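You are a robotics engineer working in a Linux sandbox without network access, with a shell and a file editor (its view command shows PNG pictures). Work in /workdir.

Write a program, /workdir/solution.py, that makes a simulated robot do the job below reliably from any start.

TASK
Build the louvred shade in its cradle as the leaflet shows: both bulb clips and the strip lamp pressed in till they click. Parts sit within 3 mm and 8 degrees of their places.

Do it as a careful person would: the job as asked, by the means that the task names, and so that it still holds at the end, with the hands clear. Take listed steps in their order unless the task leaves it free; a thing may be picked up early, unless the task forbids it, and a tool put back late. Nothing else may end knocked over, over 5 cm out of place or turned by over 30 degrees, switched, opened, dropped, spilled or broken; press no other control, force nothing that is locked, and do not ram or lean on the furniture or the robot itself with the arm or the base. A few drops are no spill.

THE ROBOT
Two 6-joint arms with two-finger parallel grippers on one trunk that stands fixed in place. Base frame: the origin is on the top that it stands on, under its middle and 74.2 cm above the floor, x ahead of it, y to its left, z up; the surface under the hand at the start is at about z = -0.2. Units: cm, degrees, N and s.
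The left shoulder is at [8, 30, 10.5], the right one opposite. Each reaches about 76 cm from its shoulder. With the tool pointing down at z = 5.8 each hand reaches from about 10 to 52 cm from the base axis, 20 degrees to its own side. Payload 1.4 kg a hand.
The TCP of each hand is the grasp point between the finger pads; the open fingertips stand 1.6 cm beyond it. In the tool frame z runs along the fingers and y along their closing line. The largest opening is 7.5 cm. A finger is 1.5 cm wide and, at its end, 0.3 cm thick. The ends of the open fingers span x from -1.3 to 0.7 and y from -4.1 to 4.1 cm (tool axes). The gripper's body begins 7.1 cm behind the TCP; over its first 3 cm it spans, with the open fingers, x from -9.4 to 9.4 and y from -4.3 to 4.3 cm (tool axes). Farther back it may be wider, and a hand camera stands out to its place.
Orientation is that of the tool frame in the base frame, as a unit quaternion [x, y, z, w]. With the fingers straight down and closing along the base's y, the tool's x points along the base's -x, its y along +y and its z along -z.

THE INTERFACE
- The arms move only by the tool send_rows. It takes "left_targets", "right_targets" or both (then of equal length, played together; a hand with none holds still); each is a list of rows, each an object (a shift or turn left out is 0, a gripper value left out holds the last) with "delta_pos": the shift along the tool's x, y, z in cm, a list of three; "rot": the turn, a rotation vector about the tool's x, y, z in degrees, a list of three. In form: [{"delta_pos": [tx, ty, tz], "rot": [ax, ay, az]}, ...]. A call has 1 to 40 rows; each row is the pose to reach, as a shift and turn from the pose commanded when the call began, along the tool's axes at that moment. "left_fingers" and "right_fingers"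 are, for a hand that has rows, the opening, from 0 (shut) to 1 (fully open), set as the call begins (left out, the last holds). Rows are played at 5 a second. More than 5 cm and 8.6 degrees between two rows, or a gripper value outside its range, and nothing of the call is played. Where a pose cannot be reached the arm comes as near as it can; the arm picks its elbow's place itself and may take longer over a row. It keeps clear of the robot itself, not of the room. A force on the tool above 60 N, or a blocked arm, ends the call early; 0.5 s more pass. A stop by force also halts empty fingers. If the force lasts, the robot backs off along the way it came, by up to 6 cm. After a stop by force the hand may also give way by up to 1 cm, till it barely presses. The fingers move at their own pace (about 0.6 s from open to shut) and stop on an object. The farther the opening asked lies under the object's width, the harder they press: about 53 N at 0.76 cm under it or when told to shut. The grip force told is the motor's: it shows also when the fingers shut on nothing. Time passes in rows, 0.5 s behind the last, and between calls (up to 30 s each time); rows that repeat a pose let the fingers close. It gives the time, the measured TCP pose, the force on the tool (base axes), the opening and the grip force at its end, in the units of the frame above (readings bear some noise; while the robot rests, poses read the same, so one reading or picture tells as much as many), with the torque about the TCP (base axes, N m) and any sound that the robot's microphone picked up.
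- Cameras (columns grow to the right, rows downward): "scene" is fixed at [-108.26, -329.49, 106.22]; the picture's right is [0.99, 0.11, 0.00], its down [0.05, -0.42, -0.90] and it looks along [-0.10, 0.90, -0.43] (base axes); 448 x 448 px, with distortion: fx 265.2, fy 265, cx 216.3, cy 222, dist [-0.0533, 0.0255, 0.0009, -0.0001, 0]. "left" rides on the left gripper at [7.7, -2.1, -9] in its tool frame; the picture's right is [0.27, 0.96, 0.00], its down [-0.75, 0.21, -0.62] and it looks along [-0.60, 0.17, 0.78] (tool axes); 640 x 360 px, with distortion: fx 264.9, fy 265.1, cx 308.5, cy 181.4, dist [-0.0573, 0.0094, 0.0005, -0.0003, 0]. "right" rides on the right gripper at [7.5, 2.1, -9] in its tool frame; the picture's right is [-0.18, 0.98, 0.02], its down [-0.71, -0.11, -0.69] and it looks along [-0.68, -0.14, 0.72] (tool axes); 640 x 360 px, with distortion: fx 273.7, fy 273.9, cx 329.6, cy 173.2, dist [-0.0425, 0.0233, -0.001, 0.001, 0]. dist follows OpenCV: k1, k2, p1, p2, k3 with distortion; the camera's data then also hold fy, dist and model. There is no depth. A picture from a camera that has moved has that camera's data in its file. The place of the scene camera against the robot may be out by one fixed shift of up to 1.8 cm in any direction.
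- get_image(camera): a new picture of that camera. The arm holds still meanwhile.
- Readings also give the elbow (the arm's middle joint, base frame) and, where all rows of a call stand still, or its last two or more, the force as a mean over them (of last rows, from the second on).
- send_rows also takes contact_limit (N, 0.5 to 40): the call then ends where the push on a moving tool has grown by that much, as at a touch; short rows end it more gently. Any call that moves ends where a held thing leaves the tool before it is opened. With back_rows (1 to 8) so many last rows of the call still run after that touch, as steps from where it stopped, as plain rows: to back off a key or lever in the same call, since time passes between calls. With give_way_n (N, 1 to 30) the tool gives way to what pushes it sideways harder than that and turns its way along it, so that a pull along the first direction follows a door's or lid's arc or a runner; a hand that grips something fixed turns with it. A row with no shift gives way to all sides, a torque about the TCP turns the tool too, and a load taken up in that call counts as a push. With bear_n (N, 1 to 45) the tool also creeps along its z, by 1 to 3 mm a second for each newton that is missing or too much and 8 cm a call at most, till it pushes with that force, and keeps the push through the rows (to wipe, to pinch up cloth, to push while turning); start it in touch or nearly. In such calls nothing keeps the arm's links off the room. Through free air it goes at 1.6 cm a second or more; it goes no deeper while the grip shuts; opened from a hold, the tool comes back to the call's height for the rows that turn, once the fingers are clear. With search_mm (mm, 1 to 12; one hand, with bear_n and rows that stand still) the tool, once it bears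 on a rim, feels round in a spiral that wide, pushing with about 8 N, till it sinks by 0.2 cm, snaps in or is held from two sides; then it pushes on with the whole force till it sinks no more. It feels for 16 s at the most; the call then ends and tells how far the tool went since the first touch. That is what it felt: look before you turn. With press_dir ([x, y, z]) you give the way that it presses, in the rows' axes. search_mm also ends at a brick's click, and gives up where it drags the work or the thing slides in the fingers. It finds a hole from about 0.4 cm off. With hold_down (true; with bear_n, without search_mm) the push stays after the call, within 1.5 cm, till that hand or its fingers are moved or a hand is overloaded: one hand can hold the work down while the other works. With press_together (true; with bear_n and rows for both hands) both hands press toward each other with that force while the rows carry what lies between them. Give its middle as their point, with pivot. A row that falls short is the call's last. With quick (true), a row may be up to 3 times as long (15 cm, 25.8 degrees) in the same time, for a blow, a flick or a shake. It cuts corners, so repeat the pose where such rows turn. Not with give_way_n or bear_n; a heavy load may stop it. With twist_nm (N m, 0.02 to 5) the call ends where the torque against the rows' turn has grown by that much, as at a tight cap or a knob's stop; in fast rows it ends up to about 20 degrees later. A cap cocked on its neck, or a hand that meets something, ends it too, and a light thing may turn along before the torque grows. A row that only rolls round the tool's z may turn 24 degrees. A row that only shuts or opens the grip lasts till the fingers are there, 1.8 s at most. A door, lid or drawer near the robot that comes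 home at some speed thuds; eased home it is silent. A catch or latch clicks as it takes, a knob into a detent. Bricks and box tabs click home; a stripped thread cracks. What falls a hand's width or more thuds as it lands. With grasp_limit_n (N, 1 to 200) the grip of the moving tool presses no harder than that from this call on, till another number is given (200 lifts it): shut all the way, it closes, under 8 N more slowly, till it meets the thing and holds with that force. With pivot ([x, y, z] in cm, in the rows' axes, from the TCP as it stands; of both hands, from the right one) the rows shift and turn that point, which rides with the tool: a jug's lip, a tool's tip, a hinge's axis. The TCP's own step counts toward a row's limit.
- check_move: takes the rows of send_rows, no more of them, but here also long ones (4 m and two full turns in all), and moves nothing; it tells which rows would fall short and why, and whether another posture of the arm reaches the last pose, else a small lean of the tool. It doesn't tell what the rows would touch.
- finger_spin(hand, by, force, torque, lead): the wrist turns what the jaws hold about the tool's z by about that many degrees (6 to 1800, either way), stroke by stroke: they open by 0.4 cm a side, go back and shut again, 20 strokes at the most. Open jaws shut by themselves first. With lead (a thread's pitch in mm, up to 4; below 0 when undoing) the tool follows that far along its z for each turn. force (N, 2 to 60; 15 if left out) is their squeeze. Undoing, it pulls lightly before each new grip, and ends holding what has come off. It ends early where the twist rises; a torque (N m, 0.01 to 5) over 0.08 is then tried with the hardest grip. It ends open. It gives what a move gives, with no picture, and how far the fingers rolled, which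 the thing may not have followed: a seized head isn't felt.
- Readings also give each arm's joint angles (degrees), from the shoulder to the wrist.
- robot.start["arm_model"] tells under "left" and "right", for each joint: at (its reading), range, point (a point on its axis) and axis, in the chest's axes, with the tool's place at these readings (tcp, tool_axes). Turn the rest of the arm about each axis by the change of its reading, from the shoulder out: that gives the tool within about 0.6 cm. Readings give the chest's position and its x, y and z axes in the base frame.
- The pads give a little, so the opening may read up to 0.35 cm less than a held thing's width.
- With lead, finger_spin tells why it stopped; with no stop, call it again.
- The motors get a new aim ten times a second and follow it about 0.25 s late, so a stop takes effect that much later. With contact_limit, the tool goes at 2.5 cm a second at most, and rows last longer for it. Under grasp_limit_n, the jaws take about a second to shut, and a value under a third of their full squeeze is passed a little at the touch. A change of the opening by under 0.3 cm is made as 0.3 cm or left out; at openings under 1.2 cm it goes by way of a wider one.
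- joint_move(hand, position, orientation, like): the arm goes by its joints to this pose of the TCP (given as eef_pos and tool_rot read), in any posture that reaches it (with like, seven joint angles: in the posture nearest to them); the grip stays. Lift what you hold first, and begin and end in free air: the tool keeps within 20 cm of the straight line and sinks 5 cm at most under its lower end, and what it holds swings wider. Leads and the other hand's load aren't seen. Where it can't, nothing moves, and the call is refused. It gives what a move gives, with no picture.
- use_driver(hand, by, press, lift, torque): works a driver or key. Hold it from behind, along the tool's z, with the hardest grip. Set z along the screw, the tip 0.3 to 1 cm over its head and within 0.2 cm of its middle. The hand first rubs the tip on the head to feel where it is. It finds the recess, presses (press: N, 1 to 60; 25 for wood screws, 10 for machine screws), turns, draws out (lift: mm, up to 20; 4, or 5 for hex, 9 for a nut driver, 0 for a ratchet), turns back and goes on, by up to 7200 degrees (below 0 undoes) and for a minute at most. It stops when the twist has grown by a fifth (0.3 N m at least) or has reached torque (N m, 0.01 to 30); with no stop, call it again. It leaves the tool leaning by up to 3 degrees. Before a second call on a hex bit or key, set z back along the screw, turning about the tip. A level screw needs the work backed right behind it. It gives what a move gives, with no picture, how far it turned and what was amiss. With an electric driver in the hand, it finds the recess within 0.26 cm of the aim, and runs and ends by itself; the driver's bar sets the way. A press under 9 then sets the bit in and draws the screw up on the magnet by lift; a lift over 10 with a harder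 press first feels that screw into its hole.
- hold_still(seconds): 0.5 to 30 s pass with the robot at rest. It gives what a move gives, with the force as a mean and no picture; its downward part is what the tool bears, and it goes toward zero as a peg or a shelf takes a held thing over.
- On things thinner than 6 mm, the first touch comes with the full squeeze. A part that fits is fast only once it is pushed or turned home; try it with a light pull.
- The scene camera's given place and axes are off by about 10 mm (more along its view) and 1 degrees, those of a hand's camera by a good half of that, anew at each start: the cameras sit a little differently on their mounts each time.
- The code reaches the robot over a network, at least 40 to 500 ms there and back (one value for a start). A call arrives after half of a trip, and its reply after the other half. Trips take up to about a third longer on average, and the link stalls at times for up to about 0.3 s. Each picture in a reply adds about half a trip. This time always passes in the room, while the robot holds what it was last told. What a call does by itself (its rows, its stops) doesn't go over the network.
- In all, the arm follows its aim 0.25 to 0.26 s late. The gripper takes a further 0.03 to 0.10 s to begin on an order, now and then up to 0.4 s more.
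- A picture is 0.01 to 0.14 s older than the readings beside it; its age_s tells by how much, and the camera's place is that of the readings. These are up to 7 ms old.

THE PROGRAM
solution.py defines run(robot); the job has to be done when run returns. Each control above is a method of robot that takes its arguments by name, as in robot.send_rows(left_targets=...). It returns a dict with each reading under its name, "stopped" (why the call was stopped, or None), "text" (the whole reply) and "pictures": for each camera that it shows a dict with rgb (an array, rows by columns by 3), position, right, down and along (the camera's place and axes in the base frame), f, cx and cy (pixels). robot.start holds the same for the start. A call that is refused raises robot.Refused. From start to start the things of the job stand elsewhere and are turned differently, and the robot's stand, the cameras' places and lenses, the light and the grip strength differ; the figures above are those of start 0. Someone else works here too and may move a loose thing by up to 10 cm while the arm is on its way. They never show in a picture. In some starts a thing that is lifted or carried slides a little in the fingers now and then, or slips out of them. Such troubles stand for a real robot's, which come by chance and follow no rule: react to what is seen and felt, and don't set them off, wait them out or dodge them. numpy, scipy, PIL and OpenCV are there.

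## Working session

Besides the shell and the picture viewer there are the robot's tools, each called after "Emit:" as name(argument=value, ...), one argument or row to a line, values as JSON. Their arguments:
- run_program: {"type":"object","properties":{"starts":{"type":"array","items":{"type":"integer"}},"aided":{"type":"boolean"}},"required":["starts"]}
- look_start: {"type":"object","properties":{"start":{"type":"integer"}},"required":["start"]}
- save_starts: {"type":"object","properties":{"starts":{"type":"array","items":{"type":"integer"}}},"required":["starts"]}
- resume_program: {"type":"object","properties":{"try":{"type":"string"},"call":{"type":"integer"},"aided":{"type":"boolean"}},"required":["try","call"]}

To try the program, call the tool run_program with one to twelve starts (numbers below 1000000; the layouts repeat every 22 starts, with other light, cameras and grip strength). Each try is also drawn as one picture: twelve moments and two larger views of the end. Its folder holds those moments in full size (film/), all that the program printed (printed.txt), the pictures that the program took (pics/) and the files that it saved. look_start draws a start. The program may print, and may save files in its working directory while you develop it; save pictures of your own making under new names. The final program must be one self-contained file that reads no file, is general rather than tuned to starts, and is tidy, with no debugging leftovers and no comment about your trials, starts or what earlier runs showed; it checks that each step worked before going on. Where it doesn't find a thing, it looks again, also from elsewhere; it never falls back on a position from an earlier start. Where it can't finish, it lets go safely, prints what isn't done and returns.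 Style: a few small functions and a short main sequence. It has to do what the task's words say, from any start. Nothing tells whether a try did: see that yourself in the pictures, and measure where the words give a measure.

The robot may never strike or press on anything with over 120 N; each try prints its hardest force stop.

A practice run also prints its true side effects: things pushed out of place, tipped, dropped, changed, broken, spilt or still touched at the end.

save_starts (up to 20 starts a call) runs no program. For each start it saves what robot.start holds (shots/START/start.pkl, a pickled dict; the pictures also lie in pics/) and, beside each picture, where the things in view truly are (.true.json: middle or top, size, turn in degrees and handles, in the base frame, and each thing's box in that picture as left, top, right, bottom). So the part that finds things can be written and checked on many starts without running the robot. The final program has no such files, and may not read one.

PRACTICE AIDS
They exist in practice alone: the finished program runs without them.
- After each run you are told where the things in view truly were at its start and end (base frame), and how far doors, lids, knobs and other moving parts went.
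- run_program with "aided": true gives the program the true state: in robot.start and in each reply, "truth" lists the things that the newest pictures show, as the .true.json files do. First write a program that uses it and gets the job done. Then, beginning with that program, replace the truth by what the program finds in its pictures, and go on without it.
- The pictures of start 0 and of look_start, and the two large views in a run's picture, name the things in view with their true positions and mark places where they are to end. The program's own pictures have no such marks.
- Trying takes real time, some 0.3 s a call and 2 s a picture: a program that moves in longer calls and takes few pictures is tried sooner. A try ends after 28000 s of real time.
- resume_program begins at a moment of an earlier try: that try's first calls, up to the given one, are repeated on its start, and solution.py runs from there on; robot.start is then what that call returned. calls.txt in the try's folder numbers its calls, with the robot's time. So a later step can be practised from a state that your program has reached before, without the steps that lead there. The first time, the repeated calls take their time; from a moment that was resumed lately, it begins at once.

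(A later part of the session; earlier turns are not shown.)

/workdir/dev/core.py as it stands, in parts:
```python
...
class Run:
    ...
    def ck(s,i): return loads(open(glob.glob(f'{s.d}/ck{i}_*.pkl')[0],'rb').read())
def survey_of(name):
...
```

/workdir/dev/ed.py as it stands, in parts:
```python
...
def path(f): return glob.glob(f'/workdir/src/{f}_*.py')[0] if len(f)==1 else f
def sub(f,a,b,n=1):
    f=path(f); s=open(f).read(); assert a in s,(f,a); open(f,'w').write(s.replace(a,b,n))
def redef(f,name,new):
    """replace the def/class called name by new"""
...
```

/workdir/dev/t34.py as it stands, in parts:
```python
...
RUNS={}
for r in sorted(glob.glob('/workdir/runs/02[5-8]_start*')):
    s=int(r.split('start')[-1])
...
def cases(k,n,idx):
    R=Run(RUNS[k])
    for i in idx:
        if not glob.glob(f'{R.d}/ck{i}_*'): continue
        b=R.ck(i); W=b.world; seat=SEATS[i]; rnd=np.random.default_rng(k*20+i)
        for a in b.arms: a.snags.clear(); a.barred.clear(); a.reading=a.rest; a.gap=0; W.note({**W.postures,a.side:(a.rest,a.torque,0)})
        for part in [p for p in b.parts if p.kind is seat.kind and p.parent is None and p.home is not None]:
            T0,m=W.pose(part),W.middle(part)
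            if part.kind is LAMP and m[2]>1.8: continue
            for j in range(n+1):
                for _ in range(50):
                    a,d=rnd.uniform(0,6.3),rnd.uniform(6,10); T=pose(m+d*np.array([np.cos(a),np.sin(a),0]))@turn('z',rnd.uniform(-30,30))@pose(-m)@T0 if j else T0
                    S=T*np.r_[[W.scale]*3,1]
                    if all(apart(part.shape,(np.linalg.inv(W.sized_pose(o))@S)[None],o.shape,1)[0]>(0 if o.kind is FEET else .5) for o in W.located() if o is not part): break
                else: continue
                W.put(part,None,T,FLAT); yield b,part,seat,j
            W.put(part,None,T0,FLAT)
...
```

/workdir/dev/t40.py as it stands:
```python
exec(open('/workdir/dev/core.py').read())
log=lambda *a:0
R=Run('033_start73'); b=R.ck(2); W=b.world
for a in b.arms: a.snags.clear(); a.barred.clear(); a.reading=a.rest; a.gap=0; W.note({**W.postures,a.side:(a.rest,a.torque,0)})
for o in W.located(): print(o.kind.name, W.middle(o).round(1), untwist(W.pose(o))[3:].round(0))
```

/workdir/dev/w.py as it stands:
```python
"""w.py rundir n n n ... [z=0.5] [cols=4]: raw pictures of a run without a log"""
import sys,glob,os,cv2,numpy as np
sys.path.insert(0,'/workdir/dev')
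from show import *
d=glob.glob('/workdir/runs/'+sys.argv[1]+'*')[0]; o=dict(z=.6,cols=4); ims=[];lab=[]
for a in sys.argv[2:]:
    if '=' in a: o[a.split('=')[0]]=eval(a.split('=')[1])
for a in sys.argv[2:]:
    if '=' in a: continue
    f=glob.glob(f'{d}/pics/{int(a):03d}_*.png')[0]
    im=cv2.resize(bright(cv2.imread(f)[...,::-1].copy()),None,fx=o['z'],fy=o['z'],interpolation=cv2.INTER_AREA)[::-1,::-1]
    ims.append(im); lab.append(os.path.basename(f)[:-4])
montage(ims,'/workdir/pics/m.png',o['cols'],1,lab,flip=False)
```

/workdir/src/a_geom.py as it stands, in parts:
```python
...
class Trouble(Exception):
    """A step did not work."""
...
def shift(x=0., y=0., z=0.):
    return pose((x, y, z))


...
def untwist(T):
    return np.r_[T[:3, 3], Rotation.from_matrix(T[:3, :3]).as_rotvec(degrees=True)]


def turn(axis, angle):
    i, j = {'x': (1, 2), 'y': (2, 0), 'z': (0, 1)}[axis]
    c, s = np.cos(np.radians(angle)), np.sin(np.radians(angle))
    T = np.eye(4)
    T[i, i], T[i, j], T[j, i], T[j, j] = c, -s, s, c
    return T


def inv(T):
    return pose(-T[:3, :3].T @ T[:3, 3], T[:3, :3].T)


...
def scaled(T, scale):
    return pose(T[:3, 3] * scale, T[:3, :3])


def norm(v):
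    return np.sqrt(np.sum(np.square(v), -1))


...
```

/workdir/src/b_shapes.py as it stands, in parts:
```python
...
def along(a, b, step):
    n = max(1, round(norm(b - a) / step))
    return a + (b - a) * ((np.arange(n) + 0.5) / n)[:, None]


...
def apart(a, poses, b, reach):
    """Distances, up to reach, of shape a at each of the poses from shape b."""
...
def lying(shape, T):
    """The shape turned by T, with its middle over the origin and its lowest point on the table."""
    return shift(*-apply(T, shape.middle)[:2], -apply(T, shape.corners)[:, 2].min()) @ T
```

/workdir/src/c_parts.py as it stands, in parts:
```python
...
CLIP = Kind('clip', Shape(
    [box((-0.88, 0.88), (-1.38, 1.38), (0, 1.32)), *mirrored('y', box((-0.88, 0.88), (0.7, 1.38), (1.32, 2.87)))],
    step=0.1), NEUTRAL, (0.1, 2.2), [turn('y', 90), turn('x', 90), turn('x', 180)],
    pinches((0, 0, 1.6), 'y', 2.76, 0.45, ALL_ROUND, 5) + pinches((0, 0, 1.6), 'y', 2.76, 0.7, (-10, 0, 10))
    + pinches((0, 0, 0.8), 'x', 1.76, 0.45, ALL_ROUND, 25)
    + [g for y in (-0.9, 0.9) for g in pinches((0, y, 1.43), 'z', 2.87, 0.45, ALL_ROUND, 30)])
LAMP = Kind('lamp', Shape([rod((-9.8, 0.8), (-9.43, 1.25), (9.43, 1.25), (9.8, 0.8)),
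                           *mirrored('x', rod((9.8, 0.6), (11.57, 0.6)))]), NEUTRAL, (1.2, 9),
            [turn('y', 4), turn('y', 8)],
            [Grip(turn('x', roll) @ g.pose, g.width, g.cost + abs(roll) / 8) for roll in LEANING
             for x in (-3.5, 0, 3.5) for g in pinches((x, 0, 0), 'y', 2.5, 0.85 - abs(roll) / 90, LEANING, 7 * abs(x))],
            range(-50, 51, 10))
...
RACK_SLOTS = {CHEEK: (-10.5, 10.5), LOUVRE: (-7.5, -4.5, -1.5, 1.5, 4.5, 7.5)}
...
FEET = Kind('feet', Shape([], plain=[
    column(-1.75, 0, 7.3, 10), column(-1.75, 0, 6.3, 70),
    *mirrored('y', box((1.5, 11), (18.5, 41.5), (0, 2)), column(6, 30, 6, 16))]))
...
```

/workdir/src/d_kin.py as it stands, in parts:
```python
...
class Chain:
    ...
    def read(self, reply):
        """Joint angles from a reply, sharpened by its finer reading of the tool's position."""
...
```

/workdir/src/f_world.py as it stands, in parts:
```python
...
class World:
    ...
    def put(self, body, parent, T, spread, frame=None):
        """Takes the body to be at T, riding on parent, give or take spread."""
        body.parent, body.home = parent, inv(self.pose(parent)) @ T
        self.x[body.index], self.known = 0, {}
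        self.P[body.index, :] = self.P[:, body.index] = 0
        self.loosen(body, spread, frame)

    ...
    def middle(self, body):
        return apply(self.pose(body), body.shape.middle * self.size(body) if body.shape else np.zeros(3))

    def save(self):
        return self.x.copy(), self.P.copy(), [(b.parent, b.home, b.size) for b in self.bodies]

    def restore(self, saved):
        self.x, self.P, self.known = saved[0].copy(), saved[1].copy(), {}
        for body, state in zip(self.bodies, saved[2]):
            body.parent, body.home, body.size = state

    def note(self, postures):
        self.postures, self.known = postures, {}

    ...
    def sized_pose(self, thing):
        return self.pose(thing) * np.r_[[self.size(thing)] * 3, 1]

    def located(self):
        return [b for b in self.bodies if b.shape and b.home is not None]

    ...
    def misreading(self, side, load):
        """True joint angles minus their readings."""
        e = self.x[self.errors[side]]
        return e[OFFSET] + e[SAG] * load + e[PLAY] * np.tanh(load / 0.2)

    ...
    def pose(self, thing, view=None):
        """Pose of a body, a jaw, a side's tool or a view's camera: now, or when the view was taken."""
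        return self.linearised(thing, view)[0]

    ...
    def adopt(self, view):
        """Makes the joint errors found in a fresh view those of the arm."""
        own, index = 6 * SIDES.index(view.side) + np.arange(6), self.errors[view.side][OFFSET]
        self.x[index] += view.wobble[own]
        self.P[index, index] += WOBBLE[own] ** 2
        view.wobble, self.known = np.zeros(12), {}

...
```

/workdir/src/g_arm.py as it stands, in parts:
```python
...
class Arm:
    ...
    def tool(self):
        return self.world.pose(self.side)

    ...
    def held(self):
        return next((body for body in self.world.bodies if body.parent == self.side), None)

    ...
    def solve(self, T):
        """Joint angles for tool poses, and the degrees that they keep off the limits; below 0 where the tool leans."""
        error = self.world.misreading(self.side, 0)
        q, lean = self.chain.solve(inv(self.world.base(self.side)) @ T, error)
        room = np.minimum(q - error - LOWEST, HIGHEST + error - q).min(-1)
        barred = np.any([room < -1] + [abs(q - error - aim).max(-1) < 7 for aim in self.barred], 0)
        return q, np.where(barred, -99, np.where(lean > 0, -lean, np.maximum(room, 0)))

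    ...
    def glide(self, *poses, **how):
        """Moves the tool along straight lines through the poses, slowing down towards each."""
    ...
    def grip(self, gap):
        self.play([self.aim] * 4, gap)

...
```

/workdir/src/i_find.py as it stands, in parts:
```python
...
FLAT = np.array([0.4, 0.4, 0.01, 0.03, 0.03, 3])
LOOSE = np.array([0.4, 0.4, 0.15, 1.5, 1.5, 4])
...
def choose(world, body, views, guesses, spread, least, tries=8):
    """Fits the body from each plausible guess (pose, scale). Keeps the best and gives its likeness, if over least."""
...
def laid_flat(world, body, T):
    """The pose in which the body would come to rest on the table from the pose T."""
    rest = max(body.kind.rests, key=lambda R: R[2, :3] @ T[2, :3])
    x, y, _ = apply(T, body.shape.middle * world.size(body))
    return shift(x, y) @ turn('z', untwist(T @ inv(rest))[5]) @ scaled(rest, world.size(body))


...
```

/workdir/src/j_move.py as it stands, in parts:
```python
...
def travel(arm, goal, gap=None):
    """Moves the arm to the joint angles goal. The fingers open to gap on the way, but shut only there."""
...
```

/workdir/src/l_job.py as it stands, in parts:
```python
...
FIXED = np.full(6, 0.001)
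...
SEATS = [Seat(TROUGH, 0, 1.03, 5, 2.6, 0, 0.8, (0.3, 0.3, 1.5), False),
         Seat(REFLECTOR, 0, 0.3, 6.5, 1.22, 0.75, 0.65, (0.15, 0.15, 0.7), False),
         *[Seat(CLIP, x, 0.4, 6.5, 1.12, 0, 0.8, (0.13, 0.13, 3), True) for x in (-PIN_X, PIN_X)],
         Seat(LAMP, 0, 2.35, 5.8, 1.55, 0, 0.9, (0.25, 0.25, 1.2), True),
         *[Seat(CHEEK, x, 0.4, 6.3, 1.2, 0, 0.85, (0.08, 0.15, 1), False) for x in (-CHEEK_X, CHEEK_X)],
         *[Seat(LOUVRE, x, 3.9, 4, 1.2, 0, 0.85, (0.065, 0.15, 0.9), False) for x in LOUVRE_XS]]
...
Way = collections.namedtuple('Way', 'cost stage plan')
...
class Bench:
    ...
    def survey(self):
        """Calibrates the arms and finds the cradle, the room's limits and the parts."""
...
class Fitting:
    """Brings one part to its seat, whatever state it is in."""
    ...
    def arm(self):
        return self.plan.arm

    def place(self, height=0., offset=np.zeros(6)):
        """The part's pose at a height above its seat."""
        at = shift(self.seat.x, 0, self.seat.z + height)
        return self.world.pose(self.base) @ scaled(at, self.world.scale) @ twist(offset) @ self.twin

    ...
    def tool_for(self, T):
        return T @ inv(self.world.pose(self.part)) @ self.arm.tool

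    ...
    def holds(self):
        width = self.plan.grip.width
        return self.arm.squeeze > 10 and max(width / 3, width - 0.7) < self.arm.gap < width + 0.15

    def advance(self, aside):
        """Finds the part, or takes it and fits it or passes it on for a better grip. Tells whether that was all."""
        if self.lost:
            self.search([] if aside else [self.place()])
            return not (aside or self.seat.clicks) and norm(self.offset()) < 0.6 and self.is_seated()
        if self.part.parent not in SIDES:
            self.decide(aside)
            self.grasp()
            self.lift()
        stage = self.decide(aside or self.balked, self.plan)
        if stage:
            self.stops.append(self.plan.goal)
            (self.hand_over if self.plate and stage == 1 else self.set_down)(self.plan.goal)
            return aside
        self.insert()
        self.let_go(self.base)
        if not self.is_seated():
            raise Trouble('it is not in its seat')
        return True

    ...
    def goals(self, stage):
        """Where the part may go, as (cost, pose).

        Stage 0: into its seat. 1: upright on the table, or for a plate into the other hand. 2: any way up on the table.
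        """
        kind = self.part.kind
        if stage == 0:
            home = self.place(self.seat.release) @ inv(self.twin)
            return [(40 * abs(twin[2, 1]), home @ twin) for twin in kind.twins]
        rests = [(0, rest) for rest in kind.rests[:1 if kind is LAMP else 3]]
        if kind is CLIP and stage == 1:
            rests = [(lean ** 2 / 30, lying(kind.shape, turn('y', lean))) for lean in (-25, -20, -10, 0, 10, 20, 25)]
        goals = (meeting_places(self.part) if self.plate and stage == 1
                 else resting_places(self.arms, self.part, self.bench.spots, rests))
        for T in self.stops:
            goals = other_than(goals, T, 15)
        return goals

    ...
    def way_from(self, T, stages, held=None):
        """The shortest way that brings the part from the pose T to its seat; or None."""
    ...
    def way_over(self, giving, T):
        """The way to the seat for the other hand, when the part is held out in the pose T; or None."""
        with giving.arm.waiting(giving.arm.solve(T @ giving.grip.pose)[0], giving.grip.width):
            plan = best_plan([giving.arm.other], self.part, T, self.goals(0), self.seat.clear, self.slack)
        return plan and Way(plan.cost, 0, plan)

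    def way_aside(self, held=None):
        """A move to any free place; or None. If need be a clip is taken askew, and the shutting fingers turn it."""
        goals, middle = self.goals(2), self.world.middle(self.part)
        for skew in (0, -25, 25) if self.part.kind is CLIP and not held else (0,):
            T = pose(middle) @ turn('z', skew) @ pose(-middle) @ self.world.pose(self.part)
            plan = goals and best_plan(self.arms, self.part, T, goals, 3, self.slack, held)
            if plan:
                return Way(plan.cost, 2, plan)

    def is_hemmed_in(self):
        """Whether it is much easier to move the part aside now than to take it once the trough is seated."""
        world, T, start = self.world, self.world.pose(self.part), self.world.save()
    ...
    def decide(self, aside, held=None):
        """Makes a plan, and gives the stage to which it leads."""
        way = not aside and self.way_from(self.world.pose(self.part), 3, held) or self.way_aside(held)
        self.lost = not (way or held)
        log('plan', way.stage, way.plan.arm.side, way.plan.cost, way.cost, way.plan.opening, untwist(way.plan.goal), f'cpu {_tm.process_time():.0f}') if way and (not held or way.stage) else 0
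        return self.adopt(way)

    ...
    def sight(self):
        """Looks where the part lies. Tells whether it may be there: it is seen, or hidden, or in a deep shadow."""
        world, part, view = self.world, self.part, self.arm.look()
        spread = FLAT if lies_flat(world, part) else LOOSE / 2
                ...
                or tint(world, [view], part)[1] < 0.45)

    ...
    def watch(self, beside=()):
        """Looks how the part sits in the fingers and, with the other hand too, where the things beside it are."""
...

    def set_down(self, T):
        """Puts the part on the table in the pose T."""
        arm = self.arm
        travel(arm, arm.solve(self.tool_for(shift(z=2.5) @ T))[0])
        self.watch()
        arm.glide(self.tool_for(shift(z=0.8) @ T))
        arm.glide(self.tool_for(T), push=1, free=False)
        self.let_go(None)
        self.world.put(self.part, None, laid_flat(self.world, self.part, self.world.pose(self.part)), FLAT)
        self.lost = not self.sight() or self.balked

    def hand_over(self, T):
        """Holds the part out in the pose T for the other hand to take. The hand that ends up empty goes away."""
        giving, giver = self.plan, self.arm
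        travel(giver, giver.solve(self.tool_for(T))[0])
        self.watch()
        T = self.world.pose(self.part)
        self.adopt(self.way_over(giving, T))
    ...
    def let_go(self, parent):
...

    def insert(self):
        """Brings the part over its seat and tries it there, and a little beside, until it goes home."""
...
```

```bash
cd /workdir && cat >> dev/t40.py <<'EOF'
part=b.parts[2]
for dy in (0,-0.6,-1.2):
  st=W.save(); W.put(b.cradle,None,shift(-0.6*(dy<0),dy)@W.pose(b.cradle),FIXED)
  for seat in SEATS[2:4]:
    f=Fitting(b,part,seat); print('seat',f.place()[:3,3].round(1))
    for rest,at in ((1,(23.4,-24.6)),(0,(21,-5)),(3,(21,-5)),(2,(23,14.7)),(0,(23,14.7))):
        T=shift(*at)@turn('z',30)@scaled(CLIP.rests[rest],W.scale); W.put(part,None,T,FLAT)
        t=time.process_time(); w=f.way_from(T,3)
        print(' ',rest,at,w and (round(w.cost),w.stage,w.plan.arm.side,round(w.plan.cost),w.plan.goal[:3,3].round(0)),round(time.process_time()-t,1))
  W.restore(st)
EOF
python dev/t40.py | tail -n +20
```

```text
seat [ 38.1 -16.3   1.5]
  1 (23.4, -24.6) (81, 2, 'right', 18, array([ 20., -22.,   1.])) 0.9
  0 (21, -5) (14, 0, 'right', 14, array([ 38., -16.,   2.])) 0.0
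  3 (21, -5) None 4.6
  2 (23, 14.7) None 4.7
  0 (23, 14.7) (22, 0, 'right', 22, array([ 38., -16.,   2.])) 0.0
seat [38.5  4.5  1.5]
  1 (23.4, -24.6) (85, 2, 'right', 18, array([ 20., -22.,   1.])) 1.0
  0 (21, -5) (18, 0, 'left', 18, array([38.,  4.,  1.])) 0.0
  3 (21, -5) None 4.8
  2 (23, 14.7) None 4.9
  0 (23, 14.7) (19, 0, 'left', 19, array([38.,  4.,  1.])) 0.0
seat [ 37.5 -16.9   1.5]
  1 (23.4, -24.6) (81, 2, 'right', 18, array([ 20., -22.,   1.])) 1.0
  0 (21, -5) (14, 0, 'right', 14, array([ 37., -17.,   2.])) 0.0
  3 (21, -5) None 3.7
  2 (23, 14.7) None 4.9
  0 (23, 14.7) (28, 0, 'right', 28, array([ 37., -17.,   2.])) 0.0
seat [37.9  3.9  1.5]
  1 (23.4, -24.6) (86, 2, 'right', 18, array([ 20., -22.,   1.])) 1.0
  0 (21, -5) (18, 0, 'left', 18, array([38.,  4.,  1.])) 0.0
  3 (21, -5) None 3.6
  2 (23, 14.7) None 4.8
  0 (23, 14.7) (19, 0, 'left', 19, array([38.,  4.,  1.])) 0.0
seat [ 37.5 -17.5   1.5]
  1 (23.4, -24.6) (81, 2, 'right', 18, array([ 20., -22.,   1.])) 1.0
  0 (21, -5) (14, 0, 'right', 14, array([ 37., -18.,   2.])) 0.0
  3 (21, -5) None 3.5
  2 (23, 14.7) None 4.6
  0 (23, 14.7) (28, 0, 'right', 28, array([ 37., -18.,   2.])) 0.0
seat [37.9  3.3  1.5]
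  1 (23.4, -24.6) (85, 2, 'right', 18, array([ 20., -22.,   1.])) 1.0
  0 (21, -5) (18, 0, 'left', 18, array([38.,  3.,  1.])) 0.0
  3 (21, -5) None 3.5
  2 (23, 14.7) None 4.6
  0 (23, 14.7) (20, 0, 'left', 20, array([38.,  3.,  1.])) 0.0
```

```bash
cd /workdir && python dev/w.py 034_start161 602 621 665 736 772 776 781 785 810 898 903 905 936 949 951 1199 1201 1205 z=0.5 cols=5
```

```text
(no output)
```

View /workdir/pics/m.png

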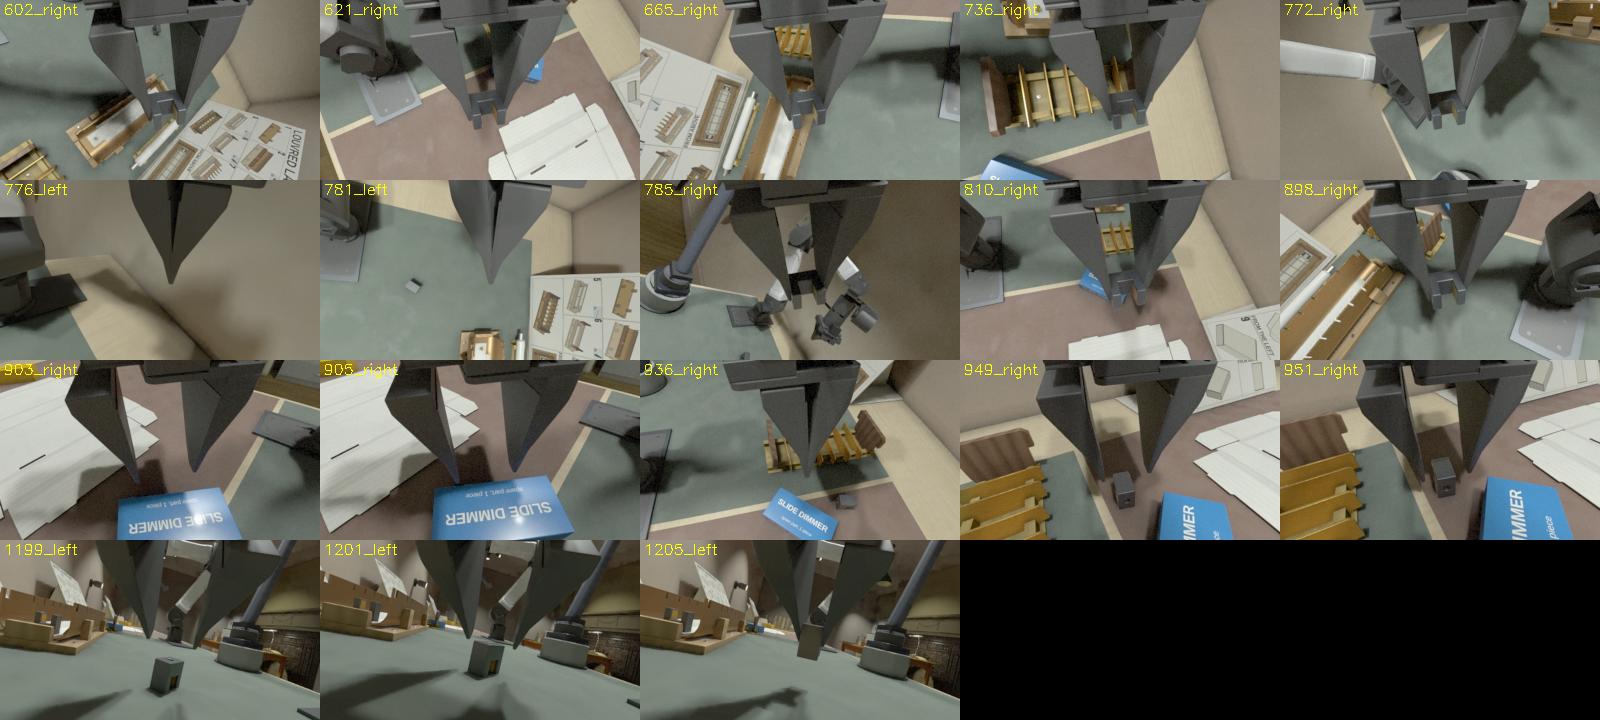

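```bash
cd /workdir && cat src/g_arm.py | cut -c1-160
```

```text
# ---------------------------------------------------------------- driving the soft joints

# Why joints trail their aims: the friction and the bias of each (degrees), friction per unit of torque,
# the share of the arm's weight that the motors misjudge, and the load in the hand (N).
LAG_MEAN = np.r_[0.4, 0.25, 0.3, 0.7, 0.68, 0.8, [0] * 6, 0.195, -0.045, 0]
LAG_SPREAD = np.r_[[0.12] * 6, [0.1] * 6, 0.04, 0.03, 0]
LAG_DRIFT = np.r_[[0.01] * 6, [0.025] * 6, 0, 0, 0]
FULL_GAP = 7.5
PARK = (-10, -25, 120, 78, 0, 0)


def approach(T, distance=4.):
    """The tool pose, above and behind T in the plane between the pads, from which the hand looks and goes in."""
    return T @ shift(T[2, 0] * distance / 2, 0, (T[2, 2] - 1) * distance / 2)


def rigid(position, axes):
    return pose(position, Rotation.from_matrix(np.transpose(axes)).as_matrix())


class Arm:
    """Moves one arm through true joint angles, aiming ahead by what friction, load and misreading take."""

    def __init__(self, robot, world, side):
        self.robot, self.world, self.side, self.chain = robot, world, side, world.chains[side]
        self.aim = self.chain.read(robot.start)
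        self.lag, self.lag_doubt = LAG_MEAN.copy(), np.diag(LAG_SPREAD ** 2)
        self.white, self.clicks, self.other, self.model, self.rest = 1, 0, None, None, self.mirror(PARK)
        self.snags, self.barred = [], []    # tool poses where things went wrong, and aims that the robot declined
        self.post = None
        self.take_in(robot.start)
        picture = robot.start['pictures'][side]
        camera = rigid(picture['position'], [picture[axis] for axis in ('right', 'down', 'along')])
        world.mounts[side] = inv(self.chain.tool(self.aim)) @ camera

    def take_in(self, reply):
        """Notes the readings and sounds of a reply."""
        self.reply, self.reading, self.gap = reply, self.chain.read(reply), reply[self.side + '_finger_gap']
        if reply.get('stopped'):
            self.aim = self.reading
        self.squeeze = reply[self.side + '_grip_force']
        self.torque = self.chain.weight(self.reading) - STIFFNESS * (self.aim - self.reading)
        self.clicks += len(re.findall('snap|click', ' '.join(re.findall('heard:.*', reply['text']))))
        self.world.note({**self.world.postures, self.side: (self.reading, self.torque, self.gap)})

    @property
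    def q(self):
        return self.reading + self.world.misreading(self.side, self.torque)

    @property
    def tool(self):
        return self.world.pose(self.side)

    @property
    def held(self):
        return next((body for body in self.world.bodies if body.parent == self.side), None)

    @contextlib.contextmanager
    def waiting(self, q, gap):
        """While this lasts, the arm is not parked but stands in the other's way, with these joint angles."""
        self.post = [q], gap
        try:
            yield
        finally:
            self.post = None

    def mirror(self, q):
        """The right arm's joint angles q, for this arm."""
        return np.array(q, float) * [self.chain.sign, 1, 1, 1, self.chain.sign, self.chain.sign]

    def solve(self, T):
        """Joint angles for tool poses, and the degrees that they keep off the limits; below 0 where the tool leans."""
        error = self.world.misreading(self.side, 0)
        q, lean = self.chain.solve(inv(self.world.base(self.side)) @ T, error)
        room = np.minimum(q - error - LOWEST, HIGHEST + error - q).min(-1)
        barred = np.any([room < -1] + [abs(q - error - aim).max(-1) < 7 for aim in self.barred], 0)
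        return q, np.where(barred, -99, np.where(lean > 0, -lean, np.maximum(room, 0)))

    def trailing(self, q, way, push=0):
        """How far each joint (rows) trails its aim per unit of each cause, when it slides in the sense `way`."""
        weight = self.chain.weight(q)
        lever = np.degrees(self.chain.screws(q, self.chain.tool(q)[:3, 3])[2]) / 100
        torques = np.c_[way * abs(weight + (push - self.lag[-1]) * lever), weight, lever]
        return np.c_[np.diag(way), np.eye(6), torques / STIFFNESS[:, None]]

    def aim_for(self, q, way, push=0):
        """What to command so that the joints slide to q in the sense `way`, bearing down with push (N)."""
        causes = self.trailing(q, way, push)
        lead = causes @ self.lag - causes[:, -1] * push
        aim = q - self.world.misreading(self.side, STIFFNESS * (causes[:, -2] - lead)) + lead
        return np.clip(aim, LOWEST - 1.5, HIGHEST + 1.5)

    def learn(self, way):
        """Improves the causes of the lag from where the joints have come to rest."""
        causes = self.trailing(self.q, way)
        miss = self.aim - self.reading - causes @ self.lag
        noise = np.where(abs(way) == 1, 0.12 ** 2 + miss ** 2 / 4, 1e6)
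        gain = np.linalg.solve(causes @ self.lag_doubt @ causes.T + np.diag(noise), causes @ self.lag_doubt).T
        self.lag = self.lag + gain @ miss
        self.lag_doubt = self.lag_doubt - gain @ causes @ self.lag_doubt + np.diag(LAG_DRIFT ** 2)

    def expect_load(self, newtons):
        self.lag[-1], self.lag_doubt[-1], self.lag_doubt[:, -1] = newtons, 0, 0
        self.lag_doubt[-1, -1] = newtons

    def follow(self, path, push=0, gap=None, free=True):
        """Passes through the joint angles of path, eases to a halt and bears down with push."""
        path, way, aims = [self.q, *path], np.zeros(6), []
        while abs(path[-1] - path[-2]).max() > 1.5:
            step = path[-1] - path[-2]
            path.insert(-1, path[-1] - step * min(0.35, 7 / abs(step).max()))
        for last, q in zip(path, path[1:]):
            way = np.clip(way + (q - last) / 0.06, -1, 1)
            aims += [self.aim_for(at, way) for at in ([q] if aims else [last, q])]
        self.play(aims + [self.aim_for(q, way, push)] * 2, gap)
        if free:
            self.learn(way)

    def glide(self, *poses, **how):
        """Moves the tool along straight lines through the poses, slowing down towards each."""
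        line = [self.tool]
        for T in poses:
            start, move = line[-1], untwist(inv(line[-1]) @ T)
            shares = np.sin(np.linspace(0, np.pi / 2, int(norm(move[:3]) + norm(move[3:]) / 5) + 3)[1:])
            line += [start @ twist(move * share) for share in shares]
        path, room = self.solve(np.array(line[1:]))
        if room[-1] < -20:
            raise Trouble('the place is out of reach')
        self.follow(path, **how)

    def nudge(self, step):
        """Turns some joints a little and slackens them again. Friction keeps the others exactly where they are."""
        way = np.sign(step)
        slack = self.aim_for(self.q, way) - self.aim_for(self.q, 0 * way) - 0.1 * way
        self.play([self.aim + slack + share * step for share in (0, 0.5, 0.8, 1, 1, 1)] + [self.aim + step])

    def relax(self):
        self.follow([self.q], free=False)

    def grip(self, gap):
        self.play([self.aim] * 4, gap)

    def release(self, by):
        """Opens the fingers by that much and draws them back. Where they spread against walls, they ease off first."""
        self.expect_load(0)
        wide = min(self.gap + by, FULL_GAP - 0.1)
        for _ in range(4):
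            with contextlib.suppress(Trouble):
                self.relax()
                self.grip(wide)
                if self.gap < wide - 0.12:
                    self.grip(self.gap - 0.3)
            if self.squeeze < 1:
                break
            with contextlib.suppress(Trouble):
                self.glide(shift(z=0.25) @ self.tool, free=False)
        self.back_off()

    def back_off(self):
        away = approach(self.tool)
        for _ in range(3):
            with contextlib.suppress(Trouble):
                return self.glide(away, free=False)

    def play(self, aims, gap=None):
        """Sends the aims as rows. It is trouble if the robot stops the call."""
        steps = [self.aim]
        for aim in aims:
            count = int(np.abs(aim - steps[-1]).max() / 7) + 1
            while not self.fits_rows(np.linspace(steps[-1], aim, count + 1)):
                count += 1 + count // 4
            steps += list(np.linspace(steps[-1], aim, count + 1)[1:])
        fingers = {} if gap is None else {self.side + '_fingers': float(np.clip(gap / FULL_GAP, 0, 1))}
        for i in range(1, len(steps), 40):
            back = inv(self.chain.tool(self.aim))
            moves = [untwist(back @ self.chain.tool(q)).tolist() for q in steps[i:i + 40]]
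            rows = [{'delta_pos': move[:3], 'rot': move[3:]} for move in moves]
            reply = self.robot.send_rows(**{self.side + '_targets': rows}, **fingers)
            self.aim = steps[i:i + 40][-1]
            self.take_in(reply)
            if reply['stopped']:
                self.other.take_in(reply)
                raise Trouble(reply['stopped'])
            if 'out of reach' in reply['text']:
                self.settle()
                if abs(self.aim - steps[-1]).max() > 3:
                    self.barred.append(steps[-1])
                    raise Trouble('the arm fell short')

    def fits_rows(self, aims):
        poses = [self.chain.tool(q) for q in aims]
        moves = [inv(a) @ b for a, b in zip(poses, poses[1:])]
        return all(norm(T[:3, 3]) < 4.5 and np.trace(T) > 2 + 2 * np.cos(np.radians(8.2)) for T in moves)

    def settle(self):
        """Rows are relative to the last command, so this gives the arm a known one: where it stands.

        Too close to the robot's body that is refused, and the hand has to move up and away first.
        """
        for ahead in range(4):
            self.aim = np.clip(self.reading, LOWEST, HIGHEST)
            T = self.chain.tool(self.aim)
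            with contextlib.suppress(self.robot.Refused):
                return self.take_in(self.robot.joint_move(
                    hand=self.side, position=T[:3, 3].tolist(), like=self.reply[self.side + '_joint angles'],
                    orientation=Rotation.from_matrix(T[:3, :3]).as_quat().tolist()))
            rows = [{'delta_pos': ([ahead, 0, 2.5] @ T[:3, :3]).tolist()}] * 3
            self.take_in(self.robot.send_rows(**{self.side + '_targets': rows}))

    def look(self):
        picture = self.robot.get_image(camera=self.side)['pictures'][self.side]
        return View(self.side, picture, self.world.postures, self.white)
```

```bash
cd /workdir && grep -n -A4 "^def lying" src/*.py; cat dev/ed.py | head -30; python - <<'EOF'
import sys; sys.path.insert(0,'dev')
from ed import *
sub('l','''        rests = [(0, rest) for rest in kind.rests[:1 if kind is LAMP else 3]]
        if kind is CLIP and stage == 1:
            rests = [(lean ** 2 / 30, lying(kind.shape, turn('y', lean))) for lean in (-25, -20, -10, 0, 10, 20, 25)]
''','''        rests = [(50 * (rest[2, 2] < -0.5), rest) for rest in kind.rests[:1 if kind is LAMP or stage == 1 else None]]
        if kind is CLIP:    # the hand can't turn it by a quarter, but from a lean it tips into its rest
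            leans = (-25, -20, -10, 10, 20, 25) if stage == 1 else (-20, 20)
            rests += [(cost + lean ** 2 / 30, lying(kind.shape, turn(axis, lean) @ rest))
                      for cost, rest in rests for axis in 'xy' for lean in leans]
''')
redef('l','set_down','''    def set_down(self, T):
        """Puts the part on the table in the pose T. Shutting the fingers above it shows whether it has come along."""
        world, part, arm = self.world, self.part, self.arm
        travel(arm, arm.solve(self.tool_for(shift(z=2.5) @ T))[0])
        self.watch()
        hold = inv(arm.tool) @ world.pose(part)
        arm.glide(self.tool_for(shift(z=0.8) @ T))
        arm.glide(self.tool_for(T), push=1, free=False)
        self.let_go(None)
        world.put(part, None, laid_flat(world, part, world.pose(part)), FLAT)
        seen = self.sight()
        arm.grip(0)
        if self.holds():
            world.put(part, arm.side, arm.tool @ hold, FIXED)
            raise Trouble('it clings to a finger')
        self.lost = not seen or self.balked
''')
EOF
python dev/t40.py | tail -n +20 | head -12
```

```text
src/b_shapes.py:124:def lying(shape, T):
src/b_shapes.py-125-    """The shape turned by T, with its middle over the origin and its lowest point on the table."""
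src/b_shapes.py-126-    return shift(*-apply(T, shape.middle)[:2], -apply(T, shape.corners)[:, 2].min()) @ T
src/b_shapes.py-127-
src/b_shapes.py-128-
import re,glob
def path(f): return glob.glob(f'/workdir/src/{f}_*.py')[0] if len(f)==1 else f
def sub(f,a,b,n=1):
    f=path(f); s=open(f).read(); assert a in s,(f,a); open(f,'w').write(s.replace(a,b,n))
def redef(f,name,new):
    """replace the def/class called name by new"""
    f=path(f); L=open(f).read().split('\n'); I=[i for i,l in enumerate(L) if re.match(rf'\s*(def|class) {name}\b',l)]; assert len(I)==1,(name,I); i=I[0]
    ind=len(L[i])-len(L[i].lstrip()); j=i+1
    while j<len(L) and (not L[j].strip() or len(L[j])-len(L[j].lstrip())>ind): j+=1
    if new:
        while not L[j-1].strip(): j-=1
    L[i:j]=new.strip('\n').split('\n') if new else []; open(f,'w').write('\n'.join(L))
seat [ 38.1 -16.3   1.5]
  1 (23.4, -24.6) (81, 2, 'right', 18, array([ 20., -22.,   1.])) 2.1
  0 (21, -5) (14, 0, 'right', 14, array([ 38., -16.,   2.])) 0.0
  3 (21, -5) (123, 2, 'right', 72, array([ 21., -10.,   2.])) 1.2
  2 (23, 14.7) (72, 1, 'right', 57, array([23.,  1.,  0.])) 0.3
  0 (23, 14.7) (22, 0, 'right', 22, array([ 38., -16.,   2.])) 0.0
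seat [38.5  4.5  1.5]
  1 (23.4, -24.6) (85, 2, 'right', 18, array([ 20., -22.,   1.])) 1.9
  0 (21, -5) (18, 0, 'left', 18, array([38.,  4.,  1.])) 0.0
  3 (21, -5) (127, 2, 'right', 72, array([ 21., -10.,   2.])) 1.1
  2 (23, 14.7) (74, 1, 'right', 57, array([23.,  1.,  0.])) 0.3
  0 (23, 14.7) (19, 0, 'left', 19, array([38.,  4.,  1.])) 0.0
```

```bash
cd /workdir && cat > dev/t41.py <<'EOF'
"""t41 half n: ideal execution of clip regrasps from random rests"""
exec(open('/workdir/dev/core.py').read())
log=lambda *a:0
class _tm: process_time=time.process_time
RUNS={}
for r in sorted(glob.glob('/workdir/runs/02[5-8]_start*')):
    s=int(r.split('start')[-1])
    if glob.glob(r+'/ck3_*') and '027' not in r: RUNS[s%22]=os.path.basename(r)
half,n=int(sys.argv[1]),int(sys.argv[2]); out=[]
def at(a,q,gap):
    a.reading=q-a.world.misreading(a.side,a.torque); a.gap=gap; a.world.note({**a.world.postures,a.side:(a.reading,a.torque,gap)})
for k in sorted(RUNS)[half::2]:
    b=Run(RUNS[k]).ck(2); W=b.world; rnd=np.random.default_rng(k); part=b.parts[2]
    for a in b.arms: a.snags.clear(); a.barred.clear(); at(a,a.rest,0)
    m0=W.middle(part)
    for j in range(n):
        rest=1+j%3
        for _ in range(100):
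            a,d=rnd.uniform(0,6.3),rnd.uniform(0,12); T=shift(m0[0]+d*np.cos(a),m0[1]+d*np.sin(a))@turn('z',rnd.uniform(0,360))@scaled(CLIP.rests[rest],W.scale)
            if all(apart(part.shape,(np.linalg.inv(W.sized_pose(o))@(T*np.r_[[W.scale]*3,1]))[None],o.shape,3)[0]>(2 if o.kind is FEET else .5) for o in W.located() if o is not part): break
        W.put(part,None,T,FLAT); f=Fitting(b,part,SEATS[2+rnd.integers(2)]); t=time.process_time(); tr=[]; m=W.middle(part).round(0)
        for step in range(8):
            try:
                if part.parent is None:
                    f.decide(False); p=f.plan; tool=shift(z=3)@W.pose(part)@p.take
                    at(p.arm,p.arm.solve(tool)[0],p.grip.width)
                    W.put(part,p.arm.side,p.arm.tool@shift(*rnd.normal(0,[.1,0,.1]))@turn('y',rnd.normal(0,2))@inv(p.grip.pose),FIXED)
                s=f.decide(False,f.plan)
            except Trouble:
                tr.append('H' if part.parent else 'N'); continue
            tr.append(s)
            if s==0: break
            f.stops.append(f.plan.goal); W.put(part,None,laid_flat(W,part,f.plan.goal),FLAT); at(f.arm,f.arm.rest,0)
        W.put(part,None,T,FLAT)
        for a in b.arms: at(a,a.rest,0)
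        out.append((rest,len(tr),tr[-1]==0,time.process_time()-t))
        if len(tr)>3 or 'H' in tr: print(k,rest,m,tr,round(out[-1][3]),flush=True)
o=np.array(out,float)
for r in (1,2,3): x=o[o[:,0]==r]; print(r,len(x),'steps',x[:,1].mean().round(2),'ok',x[:,2].mean().round(2),'cpu',x[:,3].mean().round(1))
EOF
(timeout 560 python dev/t41.py 0 6 > /tmp/a0 2>&1 &  timeout 560 python dev/t41.py 1 6 > /tmp/a1 2>&1; wait); tail -n 30 /tmp/a0 /tmp/a1
```

```text
==> /tmp/a0 <==
4 3 [ 27. -16.   2.] [2, 2, 2, 1, 0] 16
6 3 [ 17. -30.   2.] [2, 2, 2, 1, 0] 24
6 3 [ 20. -22.   2.] [2, 2, 1, 0] 9
8 3 [ 20. -38.   1.] [2, 2, 1, 0] 8
10 3 [ 19. -38.   1.] [2, 2, 2, 1, 0] 18
12 3 [20.  6.  1.] [2, 2, 1, 0] 8
14 3 [16. 28.  2.] [2, 2, 1, 0] 16
16 3 [ 29. -38.   1.] [2, 2, 1, 0] 9
16 3 [ 28. -38.   1.] [2, 2, 1, 0] 10
1 22 steps 2.32 ok 1.0 cpu 2.0
2 22 steps 2.36 ok 1.0 cpu 3.9
3 22 steps 3.55 ok 1.0 cpu 9.5

==> /tmp/a1 <==
1 3 [ 20. -22.   1.] [2, 2, 2, 1, 0] 18
5 3 [ 51. -43.   1.] [2, 2, 1, 0] 8
5 3 [ 46. -45.   1.] [2, 2, 1, 0] 7
1 22 steps 2.36 ok 1.0 cpu 1.6
2 22 steps 2.32 ok 1.0 cpu 3.8
3 22 steps 3.14 ok 1.0 cpu 6.6
```

```bash
cd /workdir && cat > dev/t42.py <<'EOF'
"""t42 half n idx: ideal execution of moves from random places, any kind"""
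exec(open('/workdir/dev/core.py').read())
log=lambda *a:0
class _tm: process_time=time.process_time
RUNS={}
for r in sorted(glob.glob('/workdir/runs/02[5-8]_start*')):
    s=int(r.split('start')[-1])
    if glob.glob(r+'/ck7_*') and '027' not in r: RUNS[s%22]=os.path.basename(r)
half,n=int(sys.argv[1]),int(sys.argv[2]); out=[]
def at(a,q,gap):
    a.reading=q-a.world.misreading(a.side,a.torque); a.gap=gap; a.world.note({**a.world.postures,a.side:(a.reading,a.torque,gap)})
def take(f,rnd,z=3):
    p=f.plan; W=f.world; at(p.arm,p.arm.solve(shift(z=z)@W.pose(f.part)@p.take)[0],p.grip.width)
    W.put(f.part,p.arm.side,p.arm.tool@shift(*rnd.normal(0,[.1,0,.1]))@turn('y',rnd.normal(0,2))@inv(p.grip.pose),FIXED)
for k in sorted(RUNS)[half::2]:
  R=Run(RUNS[k])
  for i in eval(sys.argv[3]):
    if not glob.glob(f'{R.d}/ck{i}_*'): continue
    b=R.ck(i); W=b.world; rnd=np.random.default_rng(k*20+i); kind=SEATS[i].kind
    part=[p for p in b.parts if p.kind is kind and p.parent is None][0]
    for a in b.arms: a.snags.clear(); a.barred.clear(); at(a,a.rest,0)
    m0=W.middle(part); T0=W.pose(part)
    for j in range(n):
        rest=1+j%2 if kind in RACK_SLOTS else 0
        for _ in range(200):
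            a,d=rnd.uniform(0,6.3),rnd.uniform(3,14); T=shift(m0[0]+d*np.cos(a),m0[1]+d*np.sin(a))@turn('z',rnd.uniform(0,360))@scaled(kind.rests[rest],W.scale)
            if all(apart(part.shape,(np.linalg.inv(W.sized_pose(o))@(T*np.r_[[W.scale]*3,1]))[None],o.shape,3)[0]>(1 if o.kind is FEET else .5) for o in W.located() if o is not part): break
        else: continue
        W.put(part,None,T,FLAT); f=Fitting(b,part,SEATS[i]); t=time.process_time(); tr=[]; m=W.middle(part).round(0)
        for step in range(7):
            try:
                if part.parent is None: f.decide(False); take(f,rnd)
                s=f.decide(False,f.plan)
                tr.append(s)
                if s==0: break
                f.stops.append(f.plan.goal)
                if f.plate and s==1:
                    g=f.plan; at(g.arm,g.arm.solve(f.tool_for(g.goal))[0],g.grip.width); f.adopt(f.way_over(g,W.pose(part))); take(f,rnd,0); at(g.arm,g.arm.rest,0)
                else: W.put(part,None,laid_flat(W,part,f.plan.goal),FLAT); at(f.arm,f.arm.rest,0)
            except Trouble:
                tr.append('H' if part.parent else 'N')
                if tr[-2:]==['N','N']: break
        W.put(part,None,T,FLAT)
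        for a in b.arms: at(a,a.rest,0)
        out.append((i,len(tr),tr[-1]==0,time.process_time()-t))
        if len(tr)>3 or 'H' in tr or tr[-1]!=0: print(k,kind.name,m,round(untwist(T)[5]),tr,round(out[-1][3]),flush=True)
o=np.array(out,float)
for r in eval(sys.argv[3]): x=o[o[:,0]==r]; print(r,len(x),'steps',x[:,1].mean().round(2),'ok',x[:,2].mean().round(2),'cpu',x[:,3].mean().round(1))
EOF
(timeout 570 python dev/t42.py 0 3 '(0,1,4,5,7)' > /tmp/a0 2>&1 &  timeout 570 python dev/t42.py 1 3 '(0,1,4,5,7)' > /tmp/a1 2>&1; wait); tail -n 30 /tmp/a0 /tmp/a1
```

```text
==> /tmp/a0 <==
3 cheek [ 18. -32.   0.] -40 ['H', 2, 1, 0] 3
10 cheek [ 65. -34.   0.] -105 ['N', 'N'] 0
10 cheek [ 60. -34.   0.] 69 ['N', 'N'] 1
12 cheek [ 64. -35.   0.] -127 ['N', 'N'] 0
12 louvre [ 54. -38.   0.] 107 ['H', 1, 0] 3
17 cheek [ 61. -36.   0.] 4 ['N', 'N'] 0
21 louvre [ 20. -20.   0.] -109 [2, 2, 1, 0] 3
0 30 steps 1.0 ok 1.0 cpu 0.0
1 30 steps 1.07 ok 1.0 cpu 0.1
4 29 steps 1.0 ok 1.0 cpu 0.3
5 30 steps 2.2 ok 0.87 cpu 1.0
7 30 steps 2.3 ok 1.0 cpu 0.8

==> /tmp/a1 <==
4 cheek [ 19. -32.   0.] -83 ['H', 2, 1, 0] 5
11 cheek [ 58. -44.   0.] 114 ['N', 'N'] 0
18 louvre [ 56. -43.   0.] -63 ['H', 2, 1, 0] 2
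0 27 steps 1.0 ok 1.0 cpu 0.0
1 27 steps 1.0 ok 1.0 cpu 0.1
4 27 steps 1.0 ok 1.0 cpu 0.2
5 27 steps 2.41 ok 0.96 cpu 1.4
7 27 steps 2.37 ok 1.0 cpu 0.8
```

```bash
cd /workdir && python - <<'EOF'
import sys; sys.path.insert(0,'dev')
from ed import *
sub('l','''        """A move to any free place; or None. If need be a clip is taken askew, and the shutting fingers turn it."""
''','''        """A move to any free place, at worst back to where the part was taken up; or None.

        If need be a clip is taken askew, and the shutting fingers turn it.
        """
''')
sub('l','''                return Way(plan.cost, 2, plan)
''','''                return Way(plan.cost, 2, plan)
        if held and self.slack:
            return Way(0, 2, held._replace(goal=self.sources[-1]))
''')
EOF
cat dev/x_drop.py; cat dev/build.py; cat src/m_main.py
```

```text
_play0, _DROPS, _RND = Arm.play, {}, None
def _playdrop(a, aims, gap=None):
    global _RND
    _RND = _RND or np.random.default_rng(int(abs(a.robot.start['left_eef_pos'][0]) * 1000 + a.robot.start['pictures']['left']['f'] * 100))
    p = a.held
    if p is not None and p.kind.name in DEV['drop'] and gap is None:
        k = _DROPS.setdefault(p, _RND.choice(3, p=DEV.get('odds', [0.3, 0.7, 0]))); _DROPS[p] -= 1
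        if k == 0:
            path = np.vstack([along(x, y, 1) for x, y in zip([a.aim, *aims], aims)]); share = _RND.uniform(0.05, 0.4) if len(path) > 25 else _RND.uniform(0.6, 1); m = max(int(share * len(path)), 1)
            _play0(a, list(path[:m][::-1][::5][::-1])); _play0(a, [a.aim] * 3, a.gap + 0.7); log('DROP', p.kind.name, k, share, a.tool[:3, 3])
            a.other.take_in(a.reply); log('  lies', [(t['centre'], t['yaw'], t['tilt']) for t in REC.truth if p.kind.name in t['name'] and norm(np.array(t['centre'][:2]) - a.tool[:2, 3]) < 12])
            raise Trouble('dropped on purpose')
    _play0(a, aims, gap)
Arm.play = _playdrop

_fr, _lt = Fitting.run, log_trouble
def log_trouble(t):
    _lt(t); DEV['left'] = DEV.get('left', 5) - 1
    if DEV['left'] < 0: raise KeyError('enough')
def _goon(f, *a_):
    DEV['left'] = DEV.get('each', 5)
    try: _fr(f, *a_)
    except KeyError:
        log('GIVEN UP')
        if f.part.parent in SIDES: raise
Fitting.run = _goon
"""build.py final | dev [k=v ...] [ck=runs/xxx:i]"""
import sys,glob,re,base64,os
os.chdir('/workdir')
src=''.join(open(f).read() for f in sorted(glob.glob('src/*.py')))
if sys.argv[1]=='final':
    src=''.join(l for l in src.splitlines(True) if not re.match(r'\s*log(_\w+)?[( ]',l))
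else:
    DEV={}; extra=''
    for a in sys.argv[2:]:
        k,v=a.split('=')
        if k=='ck':
            r,i=v.split(':'); f=glob.glob(f'runs/{r}/ck{i}_*.pkl')[0]
            DEV.update({'from':int(i),'call':int(f.split('_')[-1][:-4]),'state':base64.b64encode(open(f,'rb').read()).decode()}); print('resume',r,DEV['call'])
        elif k=='x': extra+='\n'+open(v).read()
        else: DEV[k]=eval(v)
    src="import os; os.environ['OPENBLAS_NUM_THREADS']='1'\n"+src+open('dev/rec.py').read()+f'DEV = {DEV!r}\n'+extra
compile(src,'solution.py','exec'); open('solution.py','w').write(src)
def run(robot):
    bench = Bench(robot)
    try:
        bench.survey()
        bench.make_room()
        for kind in (TROUGH, REFLECTOR, CLIP, LAMP, CHEEK, LOUVRE):
            bench.fit(kind)
        bench.inspect()
    except Exception as trouble:    # whatever it is, the hands still have to get clear
        print(f'Stopped, because {trouble}.')
        log(_tb.format_exc())
    bench.withdraw()
    bench.report()
```

```bash
cd /workdir && cat > dev/t43.py <<'EOF'
"""quarter turns of found clips: likeness of each"""
exec(open('/workdir/dev/core.py').read())
log=lambda *a:0; log_found=log
for r in sorted(glob.glob('/workdir/runs/02[5689]_start*'))[int(sys.argv[1])::2][:14]:
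    if not os.path.exists(r+'/survey.pkl') or not glob.glob(r+'/pics/*png'): continue
    try: R,b,views,th=survey_of(os.path.basename(r))
    except Exception as e: print(r,'skip',type(e)); continue
    W=b.world
    for part in b.parts[2:4]:
        if part.home is None: continue
        T=W.pose(part); st=W.save(); m=part.shape.middle*W.scale; s=[]
        for a in (0,90,180,270):
            s.append(choose(W,part,views,[(T@pose(m)@turn('x',a)@pose(-m),1)],LOOSE,0.0)); W.restore(st)
        t=min((t for t in th if 'clip' in t['name']),key=lambda t:norm(np.array(t['centre'][:2])-W.middle(part)[:2]),default=None)
        print(os.path.basename(r),'up' if T[2,2]>.9 else 'face' if abs(T[2,0])>.9 else 'OTHER',t and t['tilt'],np.round(s,2),'' if np.argmax(s)==0 else '<<<',flush=True)
EOF
(timeout 570 python dev/t43.py 0 > /tmp/a0 2>&1 &  timeout 570 python dev/t43.py 1 > /tmp/a1 2>&1; wait); cat /tmp/a0 /tmp/a1 | cut -c1-100 | head -60
```

```text
025_start41 face 90 [0.01 0.01 0.01 0.01] <<<
025_start41 face 90 [0.33 0.22 0.26 0.18] 
025_start48 face 90 [0.49 0.2  0.32 0.31] 
025_start48 face 90 [0.45 0.26 0.28 0.26] 
025_start52 face 90 [0.52 0.31 0.34 0.37] 
025_start52 face 90 [0.36 0.24 0.23 0.25] 
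026_start58 face 90 [0.52 0.31 0.35 0.29] 
026_start58 face 90 [0.5  0.27 0.31 0.28] 
026_start69 face 90 [0.46 0.26 0.33 0.29] 
026_start69 face 90 [0.48 0.28 0.33 0.25] 
026_start73 face 90 [0.54 0.32 0.31 0.36] 
026_start73 face 90 [0.5  0.28 0.34 0.3 ] 
026_start79 face 90 [0.54 0.24 0.34 0.32] 
026_start79 face 90 [0.52 0.26 0.35 0.31] 
028_start111 face 90 [0.01 0.01 0.01 0.01] <<<
028_start111 face 90 [0.03 0.04 0.02 0.03] <<<
028_start119 face 90 [0.55 0.32 0.34 0.27] 
028_start119 face 90 [0.43 0.22 0.26 0.25] 
028_start122 face 90 [0.6  0.35 0.39 0.37] 
028_start122 face 90 [0.55 0.33 0.35 0.28] 
028_start126 face 90 [0.56 0.34 0.4  0.27] 
028_start126 face 90 [0.47 0.24 0.32 0.3 ] 
028_start128 face 90 [0.52 0.29 0.31 0.3 ] 
028_start128 face 90 [0.45 0.28 0.32 0.27] 
025_start44 face 90 [0.48 0.33 0.29 0.31] 
025_start44 face 90 [0.48 0.28 0.33 0.28] 
025_start50 face 90 [0.46 0.23 0.29 0.3 ] 
025_start50 face 90 [0.45 0.23 0.31 0.33] 
026_start65 face 90 [0.53 0.26 0.36 0.34] 
026_start65 face 90 [0.52 0.3  0.3  0.29] 
026_start71 face 90 [0.61 0.35 0.36 0.41] 
026_start71 face 90 [0.49 0.32 0.3  0.28] 
026_start76 face 90 [0.56 0.27 0.37 0.34] 
026_start76 face 90 [0.44 0.27 0.34 0.2 ] 
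026_start86 face 90 [0.52 0.27 0.35 0.3 ] 
026_start86 face 90 [0.49 0.3  0.33 0.24] 
028_start112 face 90 [ 0.    0.   -0.    0.01] <<<
028_start112 face 90 [0.43 0.26 0.26 0.27] 
028_start121 face 90 [0.34 0.25 0.25 0.23] 
028_start121 face 90 [0.01 0.01 0.   0.  ] <<<
028_start125 face 90 [0.55 0.28 0.32 0.3 ] 
028_start125 face 90 [0.49 0.26 0.3  0.29] 
028_start127 face 90 [0.01 0.   0.01 0.01] 
028_start127 face 90 [0.54 0.32 0.35 0.28] 
028_start73 face 90 [0.5  0.29 0.35 0.3 ] 
028_start73 face 90 [0.55 0.36 0.32 0.37] 
```

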